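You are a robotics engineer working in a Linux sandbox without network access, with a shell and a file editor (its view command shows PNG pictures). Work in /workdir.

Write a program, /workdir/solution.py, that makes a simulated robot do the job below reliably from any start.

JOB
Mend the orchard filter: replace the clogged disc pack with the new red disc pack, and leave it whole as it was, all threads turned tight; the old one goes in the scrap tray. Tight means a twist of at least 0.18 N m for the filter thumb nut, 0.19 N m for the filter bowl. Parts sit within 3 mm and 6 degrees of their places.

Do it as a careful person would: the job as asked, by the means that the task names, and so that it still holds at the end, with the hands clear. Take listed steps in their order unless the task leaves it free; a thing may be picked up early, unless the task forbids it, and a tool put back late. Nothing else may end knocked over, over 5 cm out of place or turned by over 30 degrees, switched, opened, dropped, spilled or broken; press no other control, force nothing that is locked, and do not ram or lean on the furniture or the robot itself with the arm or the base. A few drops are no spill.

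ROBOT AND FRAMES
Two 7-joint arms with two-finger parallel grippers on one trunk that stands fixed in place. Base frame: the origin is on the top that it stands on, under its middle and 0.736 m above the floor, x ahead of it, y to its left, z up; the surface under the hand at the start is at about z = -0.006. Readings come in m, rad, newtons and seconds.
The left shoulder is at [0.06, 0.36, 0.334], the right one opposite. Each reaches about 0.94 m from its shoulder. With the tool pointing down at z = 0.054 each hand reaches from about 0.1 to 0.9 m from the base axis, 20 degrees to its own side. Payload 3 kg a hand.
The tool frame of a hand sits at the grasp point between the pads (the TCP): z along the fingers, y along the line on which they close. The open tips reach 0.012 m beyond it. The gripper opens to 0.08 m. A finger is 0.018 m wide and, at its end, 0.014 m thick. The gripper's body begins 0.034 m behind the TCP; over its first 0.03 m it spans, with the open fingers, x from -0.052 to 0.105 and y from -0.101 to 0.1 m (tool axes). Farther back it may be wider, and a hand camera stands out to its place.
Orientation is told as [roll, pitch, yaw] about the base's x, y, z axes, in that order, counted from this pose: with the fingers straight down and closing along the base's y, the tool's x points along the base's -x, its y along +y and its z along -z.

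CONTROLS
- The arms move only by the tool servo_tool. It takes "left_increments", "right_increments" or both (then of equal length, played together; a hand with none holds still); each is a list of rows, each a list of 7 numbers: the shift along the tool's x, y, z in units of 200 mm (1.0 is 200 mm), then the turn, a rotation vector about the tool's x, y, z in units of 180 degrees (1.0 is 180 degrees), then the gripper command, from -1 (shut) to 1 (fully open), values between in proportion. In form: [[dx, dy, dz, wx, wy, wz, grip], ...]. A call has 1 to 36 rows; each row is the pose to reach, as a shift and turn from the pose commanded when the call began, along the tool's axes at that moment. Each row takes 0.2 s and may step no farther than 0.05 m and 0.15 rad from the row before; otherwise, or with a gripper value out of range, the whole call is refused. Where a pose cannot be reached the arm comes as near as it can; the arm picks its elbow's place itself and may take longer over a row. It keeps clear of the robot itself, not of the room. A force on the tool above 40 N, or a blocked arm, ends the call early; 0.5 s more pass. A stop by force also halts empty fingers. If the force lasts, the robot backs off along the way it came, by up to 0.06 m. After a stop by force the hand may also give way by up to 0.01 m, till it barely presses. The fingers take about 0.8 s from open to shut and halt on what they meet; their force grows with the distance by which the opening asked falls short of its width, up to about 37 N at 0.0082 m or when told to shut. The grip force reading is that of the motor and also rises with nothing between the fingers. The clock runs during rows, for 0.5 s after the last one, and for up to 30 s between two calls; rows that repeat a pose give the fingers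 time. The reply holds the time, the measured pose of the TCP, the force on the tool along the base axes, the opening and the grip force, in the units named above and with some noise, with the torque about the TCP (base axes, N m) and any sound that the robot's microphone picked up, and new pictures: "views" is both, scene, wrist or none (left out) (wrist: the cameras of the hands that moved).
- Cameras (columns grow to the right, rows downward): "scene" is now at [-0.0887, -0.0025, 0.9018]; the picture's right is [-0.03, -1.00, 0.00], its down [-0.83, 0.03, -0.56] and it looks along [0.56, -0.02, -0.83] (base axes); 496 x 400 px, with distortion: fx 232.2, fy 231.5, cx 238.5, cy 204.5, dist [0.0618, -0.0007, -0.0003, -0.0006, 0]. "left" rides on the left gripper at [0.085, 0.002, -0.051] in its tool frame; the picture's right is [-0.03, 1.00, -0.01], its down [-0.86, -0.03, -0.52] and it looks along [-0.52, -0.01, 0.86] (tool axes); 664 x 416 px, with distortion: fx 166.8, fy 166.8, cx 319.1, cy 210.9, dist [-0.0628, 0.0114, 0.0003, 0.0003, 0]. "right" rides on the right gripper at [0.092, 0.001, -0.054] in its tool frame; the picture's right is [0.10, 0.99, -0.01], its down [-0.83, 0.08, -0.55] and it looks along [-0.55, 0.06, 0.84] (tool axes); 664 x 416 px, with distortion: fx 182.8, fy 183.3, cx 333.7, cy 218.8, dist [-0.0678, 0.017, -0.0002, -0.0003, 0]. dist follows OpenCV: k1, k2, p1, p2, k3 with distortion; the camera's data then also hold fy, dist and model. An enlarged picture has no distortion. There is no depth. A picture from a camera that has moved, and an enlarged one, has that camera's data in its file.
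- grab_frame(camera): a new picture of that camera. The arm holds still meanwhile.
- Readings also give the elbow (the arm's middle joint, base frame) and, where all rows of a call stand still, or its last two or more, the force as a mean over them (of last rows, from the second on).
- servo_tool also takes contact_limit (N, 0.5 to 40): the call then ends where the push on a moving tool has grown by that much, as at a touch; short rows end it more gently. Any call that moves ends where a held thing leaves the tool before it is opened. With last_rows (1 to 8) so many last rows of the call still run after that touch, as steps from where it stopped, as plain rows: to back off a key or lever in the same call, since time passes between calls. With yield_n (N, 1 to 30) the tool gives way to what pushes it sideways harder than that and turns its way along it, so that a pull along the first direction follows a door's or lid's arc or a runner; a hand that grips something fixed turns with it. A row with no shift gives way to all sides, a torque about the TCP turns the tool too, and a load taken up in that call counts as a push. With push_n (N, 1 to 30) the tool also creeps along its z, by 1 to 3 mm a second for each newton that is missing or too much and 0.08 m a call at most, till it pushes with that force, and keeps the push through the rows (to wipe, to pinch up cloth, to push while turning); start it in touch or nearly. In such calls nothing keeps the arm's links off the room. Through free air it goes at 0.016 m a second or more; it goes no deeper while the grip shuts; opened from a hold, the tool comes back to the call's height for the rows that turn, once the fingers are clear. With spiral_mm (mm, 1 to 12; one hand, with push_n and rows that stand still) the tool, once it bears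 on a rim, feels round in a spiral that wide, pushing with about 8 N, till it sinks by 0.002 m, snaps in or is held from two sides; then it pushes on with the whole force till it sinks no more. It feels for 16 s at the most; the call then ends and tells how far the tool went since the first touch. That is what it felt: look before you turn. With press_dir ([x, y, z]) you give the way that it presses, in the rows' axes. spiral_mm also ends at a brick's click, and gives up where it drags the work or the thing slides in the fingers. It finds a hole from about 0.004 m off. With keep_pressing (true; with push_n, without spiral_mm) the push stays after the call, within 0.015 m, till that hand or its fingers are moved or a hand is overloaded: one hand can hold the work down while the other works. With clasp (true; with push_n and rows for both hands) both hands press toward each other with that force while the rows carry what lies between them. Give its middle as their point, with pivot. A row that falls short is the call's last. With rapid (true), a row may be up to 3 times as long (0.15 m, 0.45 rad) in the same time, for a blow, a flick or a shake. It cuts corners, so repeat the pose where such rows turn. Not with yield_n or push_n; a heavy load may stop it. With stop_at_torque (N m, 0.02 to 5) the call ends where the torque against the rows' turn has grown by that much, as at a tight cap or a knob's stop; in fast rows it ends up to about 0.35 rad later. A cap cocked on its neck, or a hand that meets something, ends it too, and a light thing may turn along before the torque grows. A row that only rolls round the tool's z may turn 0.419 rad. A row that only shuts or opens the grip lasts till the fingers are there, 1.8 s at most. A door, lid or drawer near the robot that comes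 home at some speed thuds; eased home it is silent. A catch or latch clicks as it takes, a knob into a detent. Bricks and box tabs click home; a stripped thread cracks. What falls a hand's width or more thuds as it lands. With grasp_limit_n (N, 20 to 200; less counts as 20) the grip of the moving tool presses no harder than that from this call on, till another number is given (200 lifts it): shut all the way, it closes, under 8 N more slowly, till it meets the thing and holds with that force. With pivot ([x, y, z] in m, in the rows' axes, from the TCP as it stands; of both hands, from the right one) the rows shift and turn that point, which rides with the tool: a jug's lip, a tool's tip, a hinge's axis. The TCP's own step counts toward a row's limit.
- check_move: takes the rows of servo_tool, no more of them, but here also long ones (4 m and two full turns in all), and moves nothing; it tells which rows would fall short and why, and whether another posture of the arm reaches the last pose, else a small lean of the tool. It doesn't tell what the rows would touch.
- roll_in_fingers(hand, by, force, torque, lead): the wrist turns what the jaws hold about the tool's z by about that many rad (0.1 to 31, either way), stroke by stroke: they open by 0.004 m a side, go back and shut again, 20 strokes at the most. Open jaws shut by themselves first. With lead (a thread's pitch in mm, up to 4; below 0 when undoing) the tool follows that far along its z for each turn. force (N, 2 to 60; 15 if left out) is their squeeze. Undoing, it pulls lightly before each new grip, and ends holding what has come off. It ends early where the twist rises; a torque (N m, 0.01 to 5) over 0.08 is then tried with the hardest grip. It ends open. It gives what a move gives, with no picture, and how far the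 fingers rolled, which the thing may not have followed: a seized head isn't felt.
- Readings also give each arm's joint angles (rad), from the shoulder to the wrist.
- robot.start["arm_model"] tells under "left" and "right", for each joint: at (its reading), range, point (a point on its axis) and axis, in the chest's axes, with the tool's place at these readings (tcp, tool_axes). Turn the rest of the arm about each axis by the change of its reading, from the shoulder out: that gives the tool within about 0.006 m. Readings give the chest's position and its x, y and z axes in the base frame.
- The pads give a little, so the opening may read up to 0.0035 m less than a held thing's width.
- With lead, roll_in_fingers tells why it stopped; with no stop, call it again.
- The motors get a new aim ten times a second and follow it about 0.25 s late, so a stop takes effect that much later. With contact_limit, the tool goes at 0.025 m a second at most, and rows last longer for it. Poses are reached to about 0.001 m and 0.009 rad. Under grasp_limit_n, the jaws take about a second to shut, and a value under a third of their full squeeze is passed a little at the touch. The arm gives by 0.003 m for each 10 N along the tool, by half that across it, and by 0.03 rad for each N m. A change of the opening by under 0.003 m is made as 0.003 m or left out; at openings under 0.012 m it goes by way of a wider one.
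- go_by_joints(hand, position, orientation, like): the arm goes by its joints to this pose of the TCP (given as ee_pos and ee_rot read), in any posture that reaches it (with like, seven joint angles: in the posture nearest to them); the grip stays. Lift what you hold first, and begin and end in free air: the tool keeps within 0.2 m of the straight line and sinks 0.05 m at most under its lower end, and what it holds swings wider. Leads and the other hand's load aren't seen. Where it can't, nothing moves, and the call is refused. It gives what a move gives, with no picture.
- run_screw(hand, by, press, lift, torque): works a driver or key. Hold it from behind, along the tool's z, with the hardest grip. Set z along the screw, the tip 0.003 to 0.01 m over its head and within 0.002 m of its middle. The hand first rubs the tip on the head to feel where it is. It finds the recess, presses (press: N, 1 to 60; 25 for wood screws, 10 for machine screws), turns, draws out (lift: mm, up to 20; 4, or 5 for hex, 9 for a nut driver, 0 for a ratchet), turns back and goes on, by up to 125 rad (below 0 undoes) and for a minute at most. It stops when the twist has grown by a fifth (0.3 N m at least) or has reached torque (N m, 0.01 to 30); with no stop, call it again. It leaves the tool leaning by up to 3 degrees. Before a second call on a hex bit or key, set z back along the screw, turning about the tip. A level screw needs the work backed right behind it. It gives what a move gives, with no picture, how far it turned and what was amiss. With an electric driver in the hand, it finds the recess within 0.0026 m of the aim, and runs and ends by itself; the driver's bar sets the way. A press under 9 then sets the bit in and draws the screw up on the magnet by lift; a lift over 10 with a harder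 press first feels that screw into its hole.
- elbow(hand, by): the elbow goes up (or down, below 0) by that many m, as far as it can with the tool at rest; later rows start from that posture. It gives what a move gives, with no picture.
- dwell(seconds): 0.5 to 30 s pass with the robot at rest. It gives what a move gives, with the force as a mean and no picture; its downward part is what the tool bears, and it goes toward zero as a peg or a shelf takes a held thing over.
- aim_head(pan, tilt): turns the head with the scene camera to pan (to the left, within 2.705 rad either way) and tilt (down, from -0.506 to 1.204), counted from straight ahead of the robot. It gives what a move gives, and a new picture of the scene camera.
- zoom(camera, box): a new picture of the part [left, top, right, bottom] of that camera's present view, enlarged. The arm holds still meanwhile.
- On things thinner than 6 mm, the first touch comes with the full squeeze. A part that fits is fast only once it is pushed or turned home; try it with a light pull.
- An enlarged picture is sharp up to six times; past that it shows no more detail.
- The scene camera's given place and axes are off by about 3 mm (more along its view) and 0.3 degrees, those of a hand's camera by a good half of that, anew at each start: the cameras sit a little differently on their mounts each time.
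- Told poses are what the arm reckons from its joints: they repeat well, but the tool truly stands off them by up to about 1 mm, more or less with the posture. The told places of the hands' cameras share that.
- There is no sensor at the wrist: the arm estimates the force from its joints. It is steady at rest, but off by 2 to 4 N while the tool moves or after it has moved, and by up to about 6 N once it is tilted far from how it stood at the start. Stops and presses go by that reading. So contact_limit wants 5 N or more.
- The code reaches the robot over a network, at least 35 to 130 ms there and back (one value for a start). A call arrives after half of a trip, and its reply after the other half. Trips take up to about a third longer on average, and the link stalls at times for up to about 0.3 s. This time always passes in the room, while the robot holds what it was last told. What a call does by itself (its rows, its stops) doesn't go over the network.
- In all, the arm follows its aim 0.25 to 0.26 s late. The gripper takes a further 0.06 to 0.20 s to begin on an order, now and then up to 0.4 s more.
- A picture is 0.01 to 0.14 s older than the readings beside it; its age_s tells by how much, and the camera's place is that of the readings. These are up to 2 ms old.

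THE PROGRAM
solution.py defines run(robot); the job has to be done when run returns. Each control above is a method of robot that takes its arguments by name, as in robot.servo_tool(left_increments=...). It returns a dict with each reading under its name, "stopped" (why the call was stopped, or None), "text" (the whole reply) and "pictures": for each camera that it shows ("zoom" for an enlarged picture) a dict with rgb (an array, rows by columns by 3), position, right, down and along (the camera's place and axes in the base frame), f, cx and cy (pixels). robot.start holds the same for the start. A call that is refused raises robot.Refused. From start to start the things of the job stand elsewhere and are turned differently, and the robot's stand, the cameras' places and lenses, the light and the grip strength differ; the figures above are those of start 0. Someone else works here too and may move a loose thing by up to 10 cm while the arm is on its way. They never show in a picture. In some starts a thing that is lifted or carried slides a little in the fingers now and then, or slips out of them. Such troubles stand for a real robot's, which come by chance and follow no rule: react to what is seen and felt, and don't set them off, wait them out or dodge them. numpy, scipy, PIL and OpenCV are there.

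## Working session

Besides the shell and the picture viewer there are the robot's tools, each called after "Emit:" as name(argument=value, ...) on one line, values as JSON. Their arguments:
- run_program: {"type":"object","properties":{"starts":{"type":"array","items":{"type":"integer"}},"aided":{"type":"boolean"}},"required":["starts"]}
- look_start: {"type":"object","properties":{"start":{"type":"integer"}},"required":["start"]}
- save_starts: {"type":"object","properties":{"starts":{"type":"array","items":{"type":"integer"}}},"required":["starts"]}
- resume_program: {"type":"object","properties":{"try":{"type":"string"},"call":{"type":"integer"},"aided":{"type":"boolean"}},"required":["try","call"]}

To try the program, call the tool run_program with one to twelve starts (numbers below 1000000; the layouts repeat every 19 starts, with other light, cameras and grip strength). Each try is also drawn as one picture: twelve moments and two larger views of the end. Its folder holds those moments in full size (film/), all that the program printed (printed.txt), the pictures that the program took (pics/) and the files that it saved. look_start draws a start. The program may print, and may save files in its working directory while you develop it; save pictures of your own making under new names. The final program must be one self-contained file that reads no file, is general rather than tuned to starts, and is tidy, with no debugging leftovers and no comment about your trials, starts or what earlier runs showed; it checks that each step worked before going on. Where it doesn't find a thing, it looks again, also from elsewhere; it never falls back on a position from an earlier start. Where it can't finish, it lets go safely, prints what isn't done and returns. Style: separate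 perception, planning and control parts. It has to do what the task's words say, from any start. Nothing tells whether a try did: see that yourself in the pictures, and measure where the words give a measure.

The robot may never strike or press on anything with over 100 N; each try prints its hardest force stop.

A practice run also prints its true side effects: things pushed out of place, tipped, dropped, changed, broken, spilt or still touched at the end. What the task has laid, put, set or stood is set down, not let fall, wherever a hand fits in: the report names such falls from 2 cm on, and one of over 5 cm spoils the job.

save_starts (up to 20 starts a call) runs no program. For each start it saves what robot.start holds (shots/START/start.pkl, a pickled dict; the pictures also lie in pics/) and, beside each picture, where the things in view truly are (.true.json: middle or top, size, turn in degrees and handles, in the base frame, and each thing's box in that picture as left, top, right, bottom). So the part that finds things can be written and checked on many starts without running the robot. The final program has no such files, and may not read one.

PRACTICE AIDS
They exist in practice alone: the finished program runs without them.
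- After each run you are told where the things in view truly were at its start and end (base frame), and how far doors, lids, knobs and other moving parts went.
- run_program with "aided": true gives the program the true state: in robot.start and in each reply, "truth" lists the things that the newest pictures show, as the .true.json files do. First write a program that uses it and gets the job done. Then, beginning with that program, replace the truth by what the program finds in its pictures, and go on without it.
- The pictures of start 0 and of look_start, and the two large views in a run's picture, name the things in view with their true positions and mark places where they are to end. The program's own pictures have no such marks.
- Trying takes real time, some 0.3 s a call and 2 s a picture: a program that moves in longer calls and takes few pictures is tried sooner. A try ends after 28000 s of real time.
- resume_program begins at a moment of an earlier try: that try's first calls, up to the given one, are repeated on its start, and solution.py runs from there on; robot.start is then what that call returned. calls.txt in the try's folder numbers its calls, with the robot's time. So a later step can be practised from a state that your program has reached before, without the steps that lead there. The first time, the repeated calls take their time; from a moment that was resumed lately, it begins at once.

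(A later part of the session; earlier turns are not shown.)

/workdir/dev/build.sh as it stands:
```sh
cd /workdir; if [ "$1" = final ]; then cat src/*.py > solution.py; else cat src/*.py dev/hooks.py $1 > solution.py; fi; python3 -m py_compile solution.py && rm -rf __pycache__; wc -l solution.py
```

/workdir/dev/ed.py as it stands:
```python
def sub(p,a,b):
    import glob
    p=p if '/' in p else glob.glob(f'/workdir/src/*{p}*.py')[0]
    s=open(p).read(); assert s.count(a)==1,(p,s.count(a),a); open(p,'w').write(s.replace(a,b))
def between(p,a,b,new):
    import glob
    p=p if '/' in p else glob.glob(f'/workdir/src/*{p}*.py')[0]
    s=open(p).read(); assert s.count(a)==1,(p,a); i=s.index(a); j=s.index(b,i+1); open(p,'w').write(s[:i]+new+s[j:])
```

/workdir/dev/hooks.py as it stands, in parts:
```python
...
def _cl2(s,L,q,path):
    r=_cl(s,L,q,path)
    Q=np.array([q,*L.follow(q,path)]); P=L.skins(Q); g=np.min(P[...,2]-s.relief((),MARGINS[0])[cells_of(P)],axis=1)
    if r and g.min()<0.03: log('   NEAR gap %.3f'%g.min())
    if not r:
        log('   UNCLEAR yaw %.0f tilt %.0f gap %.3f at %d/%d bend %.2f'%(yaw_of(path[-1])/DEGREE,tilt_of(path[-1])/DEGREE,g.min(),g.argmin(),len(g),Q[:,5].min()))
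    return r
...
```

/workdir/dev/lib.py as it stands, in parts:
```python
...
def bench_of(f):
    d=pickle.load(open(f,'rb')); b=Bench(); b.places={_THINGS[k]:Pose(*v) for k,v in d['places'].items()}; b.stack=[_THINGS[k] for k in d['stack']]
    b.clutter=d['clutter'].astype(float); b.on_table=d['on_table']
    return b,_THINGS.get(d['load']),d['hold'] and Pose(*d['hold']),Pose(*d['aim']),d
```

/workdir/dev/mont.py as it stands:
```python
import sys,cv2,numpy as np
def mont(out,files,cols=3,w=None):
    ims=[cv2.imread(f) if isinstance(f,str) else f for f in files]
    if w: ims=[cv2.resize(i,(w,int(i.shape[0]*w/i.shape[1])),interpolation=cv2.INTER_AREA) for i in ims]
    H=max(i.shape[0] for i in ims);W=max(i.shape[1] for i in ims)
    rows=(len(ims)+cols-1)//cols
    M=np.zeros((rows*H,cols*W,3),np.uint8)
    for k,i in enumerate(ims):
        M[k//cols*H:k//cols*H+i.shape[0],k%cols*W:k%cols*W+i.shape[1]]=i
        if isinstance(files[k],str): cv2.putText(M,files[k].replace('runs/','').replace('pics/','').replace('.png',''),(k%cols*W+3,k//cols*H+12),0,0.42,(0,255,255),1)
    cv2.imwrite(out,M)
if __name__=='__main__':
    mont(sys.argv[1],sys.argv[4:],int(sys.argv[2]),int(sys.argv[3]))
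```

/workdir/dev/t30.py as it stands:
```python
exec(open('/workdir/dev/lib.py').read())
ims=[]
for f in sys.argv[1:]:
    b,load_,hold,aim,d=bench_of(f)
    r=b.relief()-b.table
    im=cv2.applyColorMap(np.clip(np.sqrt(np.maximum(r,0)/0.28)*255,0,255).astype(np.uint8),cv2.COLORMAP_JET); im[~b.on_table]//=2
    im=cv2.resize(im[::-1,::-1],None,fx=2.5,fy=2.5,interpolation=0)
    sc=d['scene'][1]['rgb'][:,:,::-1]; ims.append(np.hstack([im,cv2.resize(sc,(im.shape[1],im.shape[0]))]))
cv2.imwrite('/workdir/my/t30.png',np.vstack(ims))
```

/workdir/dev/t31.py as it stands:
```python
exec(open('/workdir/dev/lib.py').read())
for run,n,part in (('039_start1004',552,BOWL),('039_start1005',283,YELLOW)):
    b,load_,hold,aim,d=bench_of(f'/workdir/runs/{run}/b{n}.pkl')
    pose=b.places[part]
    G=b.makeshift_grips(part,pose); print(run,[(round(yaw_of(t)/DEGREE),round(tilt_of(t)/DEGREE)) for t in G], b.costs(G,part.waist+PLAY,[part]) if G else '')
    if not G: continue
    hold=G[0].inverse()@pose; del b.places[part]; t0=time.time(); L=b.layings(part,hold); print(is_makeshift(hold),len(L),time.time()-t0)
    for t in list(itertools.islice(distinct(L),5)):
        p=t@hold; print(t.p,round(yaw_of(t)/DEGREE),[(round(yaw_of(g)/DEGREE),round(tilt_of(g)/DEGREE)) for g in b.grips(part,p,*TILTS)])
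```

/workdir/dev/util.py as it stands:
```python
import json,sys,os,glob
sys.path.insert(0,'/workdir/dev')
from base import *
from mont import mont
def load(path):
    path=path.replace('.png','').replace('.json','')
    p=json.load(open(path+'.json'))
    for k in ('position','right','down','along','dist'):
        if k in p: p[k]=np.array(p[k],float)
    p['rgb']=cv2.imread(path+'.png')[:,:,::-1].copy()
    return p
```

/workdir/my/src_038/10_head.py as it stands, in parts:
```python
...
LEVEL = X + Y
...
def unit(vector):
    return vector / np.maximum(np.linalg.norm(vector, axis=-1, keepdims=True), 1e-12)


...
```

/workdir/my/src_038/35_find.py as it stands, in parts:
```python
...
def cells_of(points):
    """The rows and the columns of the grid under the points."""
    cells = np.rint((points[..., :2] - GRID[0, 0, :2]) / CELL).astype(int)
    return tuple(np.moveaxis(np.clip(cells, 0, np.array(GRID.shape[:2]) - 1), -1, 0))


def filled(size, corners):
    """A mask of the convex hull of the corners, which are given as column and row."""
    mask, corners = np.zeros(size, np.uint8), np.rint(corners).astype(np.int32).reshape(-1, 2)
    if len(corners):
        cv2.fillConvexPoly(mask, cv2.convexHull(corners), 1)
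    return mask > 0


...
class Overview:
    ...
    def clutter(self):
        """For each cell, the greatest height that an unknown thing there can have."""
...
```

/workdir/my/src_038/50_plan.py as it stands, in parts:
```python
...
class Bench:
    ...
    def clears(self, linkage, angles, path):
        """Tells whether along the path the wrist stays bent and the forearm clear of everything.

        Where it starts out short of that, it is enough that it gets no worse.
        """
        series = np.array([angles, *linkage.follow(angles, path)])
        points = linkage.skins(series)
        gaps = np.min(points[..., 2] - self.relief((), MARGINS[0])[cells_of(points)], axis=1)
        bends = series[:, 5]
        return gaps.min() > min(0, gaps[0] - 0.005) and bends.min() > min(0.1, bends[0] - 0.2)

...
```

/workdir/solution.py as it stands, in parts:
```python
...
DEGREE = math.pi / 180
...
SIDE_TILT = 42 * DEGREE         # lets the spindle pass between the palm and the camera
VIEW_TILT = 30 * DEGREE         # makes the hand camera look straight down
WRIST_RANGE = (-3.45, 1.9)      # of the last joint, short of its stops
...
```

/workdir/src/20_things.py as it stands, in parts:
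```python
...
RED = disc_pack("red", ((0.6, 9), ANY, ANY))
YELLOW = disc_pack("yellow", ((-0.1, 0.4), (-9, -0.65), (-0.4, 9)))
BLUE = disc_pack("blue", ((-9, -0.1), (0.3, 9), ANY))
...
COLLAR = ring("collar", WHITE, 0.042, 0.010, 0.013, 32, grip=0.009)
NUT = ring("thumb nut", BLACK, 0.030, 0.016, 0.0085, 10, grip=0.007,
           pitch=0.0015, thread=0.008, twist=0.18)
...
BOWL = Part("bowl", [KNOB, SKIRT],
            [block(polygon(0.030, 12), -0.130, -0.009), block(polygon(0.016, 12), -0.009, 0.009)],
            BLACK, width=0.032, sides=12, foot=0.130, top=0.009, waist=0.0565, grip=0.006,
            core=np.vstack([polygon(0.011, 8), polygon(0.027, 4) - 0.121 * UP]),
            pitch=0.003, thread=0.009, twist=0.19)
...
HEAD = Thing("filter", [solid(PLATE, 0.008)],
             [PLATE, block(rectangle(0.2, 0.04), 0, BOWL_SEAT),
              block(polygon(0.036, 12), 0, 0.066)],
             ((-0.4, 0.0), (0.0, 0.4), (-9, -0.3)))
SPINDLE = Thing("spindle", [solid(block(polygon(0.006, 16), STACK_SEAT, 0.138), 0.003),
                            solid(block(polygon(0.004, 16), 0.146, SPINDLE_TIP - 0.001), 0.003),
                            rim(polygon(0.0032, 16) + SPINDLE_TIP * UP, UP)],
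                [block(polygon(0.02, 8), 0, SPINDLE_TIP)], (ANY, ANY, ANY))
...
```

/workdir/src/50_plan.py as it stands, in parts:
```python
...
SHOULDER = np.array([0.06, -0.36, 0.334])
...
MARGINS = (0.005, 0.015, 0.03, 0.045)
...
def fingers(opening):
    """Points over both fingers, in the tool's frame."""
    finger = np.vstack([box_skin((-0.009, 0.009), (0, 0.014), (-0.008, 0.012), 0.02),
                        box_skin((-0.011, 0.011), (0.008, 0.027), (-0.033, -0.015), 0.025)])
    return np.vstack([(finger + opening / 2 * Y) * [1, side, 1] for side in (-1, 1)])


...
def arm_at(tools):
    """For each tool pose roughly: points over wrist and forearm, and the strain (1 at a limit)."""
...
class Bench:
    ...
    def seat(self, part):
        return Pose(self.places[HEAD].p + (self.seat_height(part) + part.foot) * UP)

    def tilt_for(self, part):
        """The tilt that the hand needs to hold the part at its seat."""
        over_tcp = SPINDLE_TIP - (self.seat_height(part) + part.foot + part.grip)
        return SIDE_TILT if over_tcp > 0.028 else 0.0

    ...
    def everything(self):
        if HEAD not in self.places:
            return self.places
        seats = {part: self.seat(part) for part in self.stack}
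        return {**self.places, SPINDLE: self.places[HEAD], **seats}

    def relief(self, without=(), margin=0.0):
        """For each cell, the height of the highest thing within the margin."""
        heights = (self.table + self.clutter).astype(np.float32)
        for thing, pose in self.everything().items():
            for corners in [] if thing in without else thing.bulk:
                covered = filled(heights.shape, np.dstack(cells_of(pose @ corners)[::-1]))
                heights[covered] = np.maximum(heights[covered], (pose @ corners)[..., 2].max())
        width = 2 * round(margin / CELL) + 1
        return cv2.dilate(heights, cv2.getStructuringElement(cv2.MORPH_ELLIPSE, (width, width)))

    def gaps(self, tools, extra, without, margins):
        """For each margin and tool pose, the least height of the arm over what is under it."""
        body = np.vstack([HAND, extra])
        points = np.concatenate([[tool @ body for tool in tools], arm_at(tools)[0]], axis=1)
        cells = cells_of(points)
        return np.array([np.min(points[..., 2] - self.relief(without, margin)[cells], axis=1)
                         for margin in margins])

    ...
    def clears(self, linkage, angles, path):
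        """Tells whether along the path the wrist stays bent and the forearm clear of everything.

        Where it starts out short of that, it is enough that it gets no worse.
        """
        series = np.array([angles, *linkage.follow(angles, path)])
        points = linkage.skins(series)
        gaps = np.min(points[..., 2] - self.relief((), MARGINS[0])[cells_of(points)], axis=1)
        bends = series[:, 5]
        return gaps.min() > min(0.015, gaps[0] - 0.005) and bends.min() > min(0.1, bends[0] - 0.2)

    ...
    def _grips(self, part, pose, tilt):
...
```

```bash
cd /workdir && cat > dev/t36.py <<'E'
exec(open('/workdir/dev/lib.py').read())
import collections
out=collections.defaultdict(list)
for run in sorted(glob.glob('/workdir/runs/0[34]*_start*')):
    if run<'/workdir/runs/030': continue
    s=int(run.split('start')[1]); fs=sorted(glob.glob(run+'/b*.pkl'))
    if s%19 not in (3,6,12,13,16,17): continue
    worst=(9,)
    for f in fs[:16:3]:
        try: b,*_=bench_of(f)
        except Exception: continue
        if HEAD not in b.places: continue
        b.places={HEAD:b.places[HEAD]}; b.stack=[RED,YELLOW,BLUE,COLLAR,NUT,BOWL]
        for part in (RED,YELLOW,BLUE):
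            T=b._grips(part,b.seat(part),b.tilt_for(part)); ok=arm_at(T)[1]<1.15
            g=b.gaps(T,fingers(0.058),[SPINDLE,*b.stack],(0.005,0.015))[:,ok].max(axis=1)
            worst=min(worst,(round(g[0],3),round(g[1],3),part.name[:3]))
    out[s%19].append((run[-14:].split('/')[-1],*map(str,worst)))
for k in sorted(out): print(k,[' '.join(x[1:]) for x in out[k]])
E
python3 dev/t36.py; python3 dev/t30.py runs/044_start221/b287.pkl; python3 - <<'E'
exec(open('/workdir/dev/lib.py').read())
b,*_=bench_of('/workdir/runs/044_start221/b287.pkl')
h=b.places[HEAD].p; u=unit((SHOULDER-h)*LEVEL)
print([(round(s,2),round(float(b.clutter[cells_of(h+s*u)]),3)) for s in np.arange(0.06,0.22,0.01)])
E
```

```text
3 ['0.006 0.006 red', '0.006 0.006 red', '0.006 0.006 red', '9', '0.006 0.006 red']
6 ['0.006 0.006 red', '0.006 0.006 red', '0.006 0.006 red', '0.006 0.006 red']
12 ['0.006 0.006 red', '0.006 0.006 red', '9', '9', '0.006 0.006 red', '0.006 0.006 red']
13 ['0.006 0.006 red', '0.006 0.006 red', '9', '0.006 0.006 red', '0.006 0.006 red']
16 ['0.006 0.006 red', '0.006 0.006 red', '0.006 0.006 red', '9', '0.006 0.006 red', '0.006 0.006 red', '0.006 0.006 red']
17 ['0.006 0.006 red', '9', '0.006 0.006 red', '0.006 0.006 red', '0.006 0.006 red']
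[(np.float64(0.06), 0.0), (np.float64(0.07), 0.0), (np.float64(0.08), 0.0), (np.float64(0.09), 0.0), (np.float64(0.1), 0.0), (np.float64(0.11), 0.115), (np.float64(0.12), 0.15), (np.float64(0.13), 0.235), (np.float64(0.14), 0.285), (np.float64(0.15), 0.285), (np.float64(0.16), 0.285), (np.float64(0.17), 0.285), (np.float64(0.18), 0.285), (np.float64(0.19), 0.285), (np.float64(0.2), 0.285), (np.float64(0.21), 0.285)]
```

View /workdir/my/t30.png

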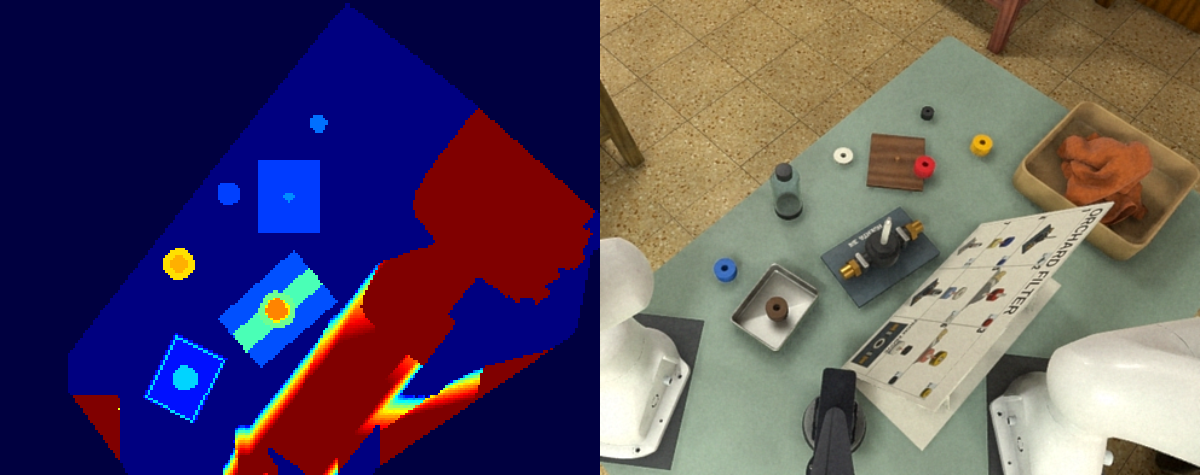

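```bash
cd /workdir && cat > /tmp/e5.py <<'E'
exec(open('/workdir/dev/ed.py').read())
sub('plan','return gaps.min() > min(0.015, gaps[0] - 0.005)','return gaps.min() > min(0, gaps[0] - 0.005)')
sub('plan','''        gaps = np.min(points[..., 2] - self.relief((), MARGINS[0])[cells_of(points)], axis=1)
''','''        heights = self.relief((), MARGINS[0], headroom=0.015)
        gaps = np.min(points[..., 2] - heights[cells_of(points)], axis=1)
''')
between('plan','    def relief(self','        width = 2 * round','''    def relief(self, without=(), margin=0.0, headroom=0.0):
        """For each cell, the greatest height within the margin, with headroom over known things."""
        heights = (self.table + self.clutter).astype(np.float32)
        for thing, pose in self.everything().items():
            for corners in [] if thing in without else thing.bulk:
                covered = filled(heights.shape, np.dstack(cells_of(pose @ corners)[::-1]))
                top = (pose @ corners)[..., 2].max() + headroom
                heights[covered] = np.maximum(heights[covered], top)
''')
sub('/workdir/dev/hooks.py','s.relief((),MARGINS[0])[cells_of(P)]','s.relief((),MARGINS[0],0.015)[cells_of(P)]')
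sub('/workdir/dev/hooks.py','g.min()<0.03','g.min()<0.015')
E
python3 /tmp/e5.py; awk 'length>100{print FILENAME": "FNR}' src/*.py; sh dev/build.sh; diff -r my/src_038 src; grep -E "twist|screw_on|find_upright thumb|torque grew" runs/044_start225/dev.log | cut -c1-190 | head -20
```

```text
1818 solution.py
diff -r my/src_038/20_things.py src/20_things.py
27c27,28
<     grip: float             # from the origin up to the TCP that holds it
---
>     waist: float            # its width in a makeshift hold, which serves only to move it
>     grip: float             # from the origin up to the TCP that holds it properly
53c54
<     return Part(name, shape, [body], colour, width, sides, half, half, core, **handling)
---
>     return Part(name, shape, [body], colour, width, sides, half, half, core, height, **handling)
75c76
<             BLACK, width=0.032, sides=12, foot=0.130, top=0.009, grip=0.006,
---
>             BLACK, width=0.032, sides=12, foot=0.130, top=0.009, waist=0.0565, grip=0.006,
90c91
<                 [block(polygon(0.008, 8), 0, SPINDLE_TIP)], (ANY, ANY, ANY))
---
>                 [block(polygon(0.02, 8), 0, SPINDLE_TIP)], (ANY, ANY, ANY))
diff -r my/src_038/50_plan.py src/50_plan.py
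12d11
< OTHER_TILTS = np.radians([0, 20, 42, 62, 76, 88])
20a20
> TILTS = np.arange(2, 90, 4) * DEGREE
52a53,62
> def is_makeshift(hold):
>     """Tells whether a part is held by its faces, or far from its origin."""
>     return abs(hold.axis[1]) > 0.7 or np.linalg.norm(hold.p) > 0.04
> 
> 
> def span(part, hold):
>     """How far apart the fingers are on a part that is held so."""
>     return part.waist if is_makeshift(hold) else part.width
> 
> 
203,204c213,214
<     def relief(self, without=(), margin=0.0):
<         """For each cell, the height of the highest thing within the margin."""
---
>     def relief(self, without=(), margin=0.0, headroom=0.0):
>         """For each cell, the greatest height within the margin, with headroom over known things."""
209c219,220
<                 heights[covered] = np.maximum(heights[covered], (pose @ corners)[..., 2].max())
---
>                 top = (pose @ corners)[..., 2].max() + headroom
>                 heights[covered] = np.maximum(heights[covered], top)
238c249,250
<         gaps = np.min(points[..., 2] - self.relief((), MARGINS[0])[cells_of(points)], axis=1)
---
>         heights = self.relief((), MARGINS[0], headroom=0.015)
>         gaps = np.min(points[..., 2] - heights[cells_of(points)], axis=1)
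256,257c268
<     def grips(self, part, pose, tilt):
<         """Tool poses for taking the part, such that it stands upright at that tilt of the tool."""
---
>     def _grips(self, part, pose, tilt):
259c270,271
<             tools = [tool_pose(pose.p + part.grip * UP, yaw, tilt) for yaw in YAWS]
---
>             tools = [tool_pose(pose.p + part.grip * UP, yaw * DEGREE, tilt)
>                      for yaw in range(0, 360, 5)]
265,266c277,282
<         tools = [tool.at_height(max(tool.p[2], self.table + 0.014 + 0.006 * math.sin(tool.lean)))
<                  for tool in tools]
---
>         return [tool.at_height(max(tool.p[2], self.table + 0.014 + 0.006 * math.sin(tool.lean)))
>                 for tool in tools]
> 
>     def grips(self, part, pose, *tilts):
>         """Tool poses for taking the part, such that it stands upright at one of the tilts."""
>         tools = [tool for tilt in tilts for tool in self._grips(part, pose, tilt)]
268c284,294
<         return self.ranked(tools, part.width + PLAY, without)
---
>         return self.ranked(tools, part.width + PLAY, without,
>                            2 * np.repeat(tilts, len(tools) // len(tilts)))
> 
>     def makeshift_grips(self, part, pose):
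>         """Tool poses for taking a lying part by its faces, or the lying bowl round its middle."""
>         middle = pose @ ((part.top - part.foot) / 2 * UP)
>         across, tilts, short = ((0, [0], 0.004) if part is BOWL else
>                                 (math.pi / 2, TILTS - TILTS[0], part.width / 3))
>         tools = [tool_pose(middle, bearing(side * pose.axis) + across, tilt) @ Pose(-short * UP)
>                  for side in (1, -1) for tilt in tilts]
>         return self.ranked(tools, part.waist + PLAY, [part]) if pose.lean > 80 * DEGREE else []
306a333,345
> 
>     def layings(self, part, hold):
>         """Tool poses that lay the part on its side, with room to take it properly from there."""
>         free = depth_in(self.on_table & (self.relief() < self.table + 0.001))
>         spots = GRID[::6, ::6][free[::6, ::6] > 0.04] + self.table * UP
>         ways, corners = [setting(part, hold, yaw, 0) for yaw in YAWS[::2]], corners_of(part, hold)
>         tools = [way.shifted(spot) for way in ways for spot in spots
>                  if free[cells_of(way @ corners + spot)].min() > 0.025]
>         if not tools:
>             return []
>         grips = [grip for tool in tools for grip in self._grips(part, tool @ hold, 62 * DEGREE)]
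>         taking = self.costs(grips, part.width + PLAY).reshape(len(tools), -1).min(axis=1)
>         return self.ranked(tools, part.waist + PLAY, costs=2 * taking)
diff -r my/src_038/70_control.py src/70_control.py
145,146c145,146
<     def holds(self, part):
<         return self.opening == 0 and abs(self.reading("grip_width") - part.width + 0.001) < 0.004
---
>     def holds(self, width):
>         return self.opening == 0 and abs(self.reading("grip_width") - width + 0.001) < 0.004
diff -r my/src_038/80_job.py src/80_job.py
49c49
<         if self.load and not self.arm.holds(self.load):
---
>         if self.load and not self.holds(self.load):
58a59,61
>     def holds(self, part):
>         return self.arm.holds(span(part, self.hold))
> 
61,63c64,65
<         if self.load:
<             return np.vstack([fingers(self.load.width), corners_of(self.load, self.hold)])
<         return fingers(self.arm.opening)
---
>         points = fingers(self.arm.reading("grip_width"))
>         return np.vstack([points, corners_of(self.load, self.hold)]) if self.load else points
95c97
<         if not self.arm.holds(part):
---
>         if not self.holds(part):
174,177c176,180
<         part = self.load
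<         picture = self.look_at(part, self.arm.pose @ self.hold)
<         hold = find_held(picture, part, self.arm.pose, self.hold)
<         if not self.arm.holds(part):
---
>         part, hold = self.load, None
>         if not is_makeshift(self.hold):
>             picture = self.look_at(part, self.arm.pose @ self.hold)
>             hold = find_held(picture, part, self.arm.pose, self.hold)
>         if not self.holds(part):
299c302
<             if abs(tilt_in(self.hold) - tilt) < 8 * DEGREE:
---
>             if abs(tilt_in(self.hold) - tilt) < 6 * DEGREE:
337,338c340,341
<             tool = self.approach([tool for choice in (tilt, *OTHER_TILTS)
<                                   for tool in self.bench.grips(part, pose, choice)], HOVER)
---
>             grips = self.bench.grips(part, pose, tilt) + self.bench.grips(part, pose, *TILTS)
>             tool = self.approach(grips + self.bench.makeshift_grips(part, pose), HOVER)
344c347,348
<         self.bench.places[part] = pose @ Pose(R=turn(math.pi * X * (pose.axis @ tool.axis > 0)))
---
>         upended = part is not BOWL and pose.axis @ tool.axis > 0
>         self.bench.places[part] = pose @ Pose(R=turn(math.pi * X * upended))
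360c364,367
<         self.grasp(part, self.bench.places[part], tool)
---
>         pose = self.bench.places[part]
>         if is_makeshift(tool.inverse() @ pose):
>             self.arm.open_to(part.waist + PLAY)
>         self.grasp(part, pose, tool)
376c383,384
<         self.set_down(part, self.approach(self.bench.parkings(part, self.hold), 0.04))
---
>         choose = self.bench.layings if is_makeshift(self.hold) else self.bench.parkings
>         self.set_down(part, self.approach(choose(part, self.hold), 0.04))
[66 118]    find_upright thumb nut [1.0] off [ 0.7  0.1 -3.2] lean 0.0 ERR [-0.6 -0.6 -1.3] lean 0.0/0 0.1s
[393 598] screw_on thumb nut
[398 602]    find_upright thumb nut [0.99] off [-0.6  0.   2.7] lean 0.0 ERR [-1.1 -0.5 -0.5] lean 0.0/0 0.1s
[422 652]     servo_tool stopped in row 9 (right hand): the torque grew by the amount asked; the commanded pose is now the measured one z 158.6 F [-2.8  0.7 -0.2] Tz 0.02 w 0.0288
[434 662]     mean twist 0.132 gf 0
[445 671]     mean twist 0.039 gf 35
[457 698]     servo_tool stopped in row 9 (right hand): the torque grew by the amount asked; the commanded pose is now the measured one z 155.2 F [-1.2  0.1  0.3] Tz 0.15 w 0.0292
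[469 709]     mean twist 0.051 gf 0
[480 718]     mean twist 0.067 gf 35
[484 724]     servo_tool stopped in row 3 (right hand): the torque grew by the amount asked; the commanded pose is now the measured one z 155.3 F [-0.8 -0.5  0.1] Tz 0.15 w 0.0281
[496 734]     mean twist 0.056 gf 0
[507 743]     mean twist 0.279 gf 35
[514 749]    find_upright thumb nut [0.97] off [ 0.1  0.2 -4.5] lean 0.0 ERR [-1.  -0.3 -0.7] lean 0.0/0 0.1s
[538 790]    find_upright thumb nut [0.98] off [ 0.3 -0.4 -0.3] lean 0.0 ERR [-0.8 -1.  -0.6] lean 0.0/0 0.1s
[548 806] screw_on bowl
[574 853]     servo_tool stopped in row 11 (right hand): the torque grew by the amount asked; the commanded pose is now the measured one z 189.5 F [-1.8  1.9  1.1] Tz 0.28 w 0.0311
[586 864]     mean twist 0.152 gf 0
[597 874]     mean twist 0.567 gf 35
```

```bash
cd /workdir && cat > /tmp/e6.py <<'E'
exec(open('/workdir/dev/ed.py').read())
sub('plan','tool @ hold, 62 * DEGREE)','tool @ hold, LYING_TILT)')
sub('plan','VIEW_TILT = 30','LYING_TILT = 70 * DEGREE        # stands a part up that was taken as it lay on its side\nVIEW_TILT = 30')
E
python3 /tmp/e6.py; python3 dev/t31.py | cut -c1-120; awk 'length>100{print FILENAME": "FNR}' src/*.py; sh dev/build.sh final; python3 -m pyflakes solution.py 2>&1 | head; grep -n -E "open\(|pickle|truth|/workdir" solution.py; cp solution.py my/final_045.py
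```

```text
039_start1004 [(46, 0)] [2.1353]
True 31 0.09408879280090332
[0.3695 0.17   0.0332] 0 [(180, -25), (180, -29), (180, -21), (180, -33), (180, -17), (180, -13), (180, -9), (180, -5)]
[0.5702 0.0153 0.0332] -30 [(150, -25), (150, -21), (150, -29), (150, -17), (150, -33), (150, -13), (150, -9), (150, -5)
[ 0.6002 -0.0147  0.0332] -30 [(150, -17), (150, -21), (150, -13), (150, -25), (150, -9), (150, -29), (150, -5), (150, -
[0.3902 0.1447 0.0332] 30 [(210, -21), (210, -17), (210, -25), (210, -13), (210, -9), (210, -29), (210, -5), (210, -33)]
[ 0.5747 -0.0102  0.0332] -60 [(120, -29), (120, -25), (120, -21), (120, -13), (120, -17), (120, -9), (120, -5)]
039_start1005 [(17, 36)] [2.4999]
True 245 0.6195480823516846
[ 0.6544 -0.1505  0.025 ] 30 [(121, -29), (121, -25), (121, -21), (121, -17), (121, -13), (121, -9), (121, -5), (-59, -3
[ 0.6599 -0.179   0.025 ] 0 [(91, -29), (91, -25), (91, -21), (91, -17), (91, -13), (91, -9), (91, -5), (-89, -3), (-89,
[ 0.6544 -0.1805  0.025 ] 30 [(121, -29), (121, -25), (121, -21), (121, -17), (121, -13), (121, -9), (121, -5), (-59, -3
[ 0.6544 -0.2105  0.025 ] 30 [(121, -29), (121, -25), (121, -21), (121, -17), (121, -13), (121, -9), (121, -5), (-59, -3
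[ 0.6544 -0.2405  0.025 ] 30 [(121, -25), (121, -21), (121, -17), (121, -13), (121, -9), (121, -29), (121, -5), (-59, -3
1700 solution.py
python3.13: No module named pyflakes
```

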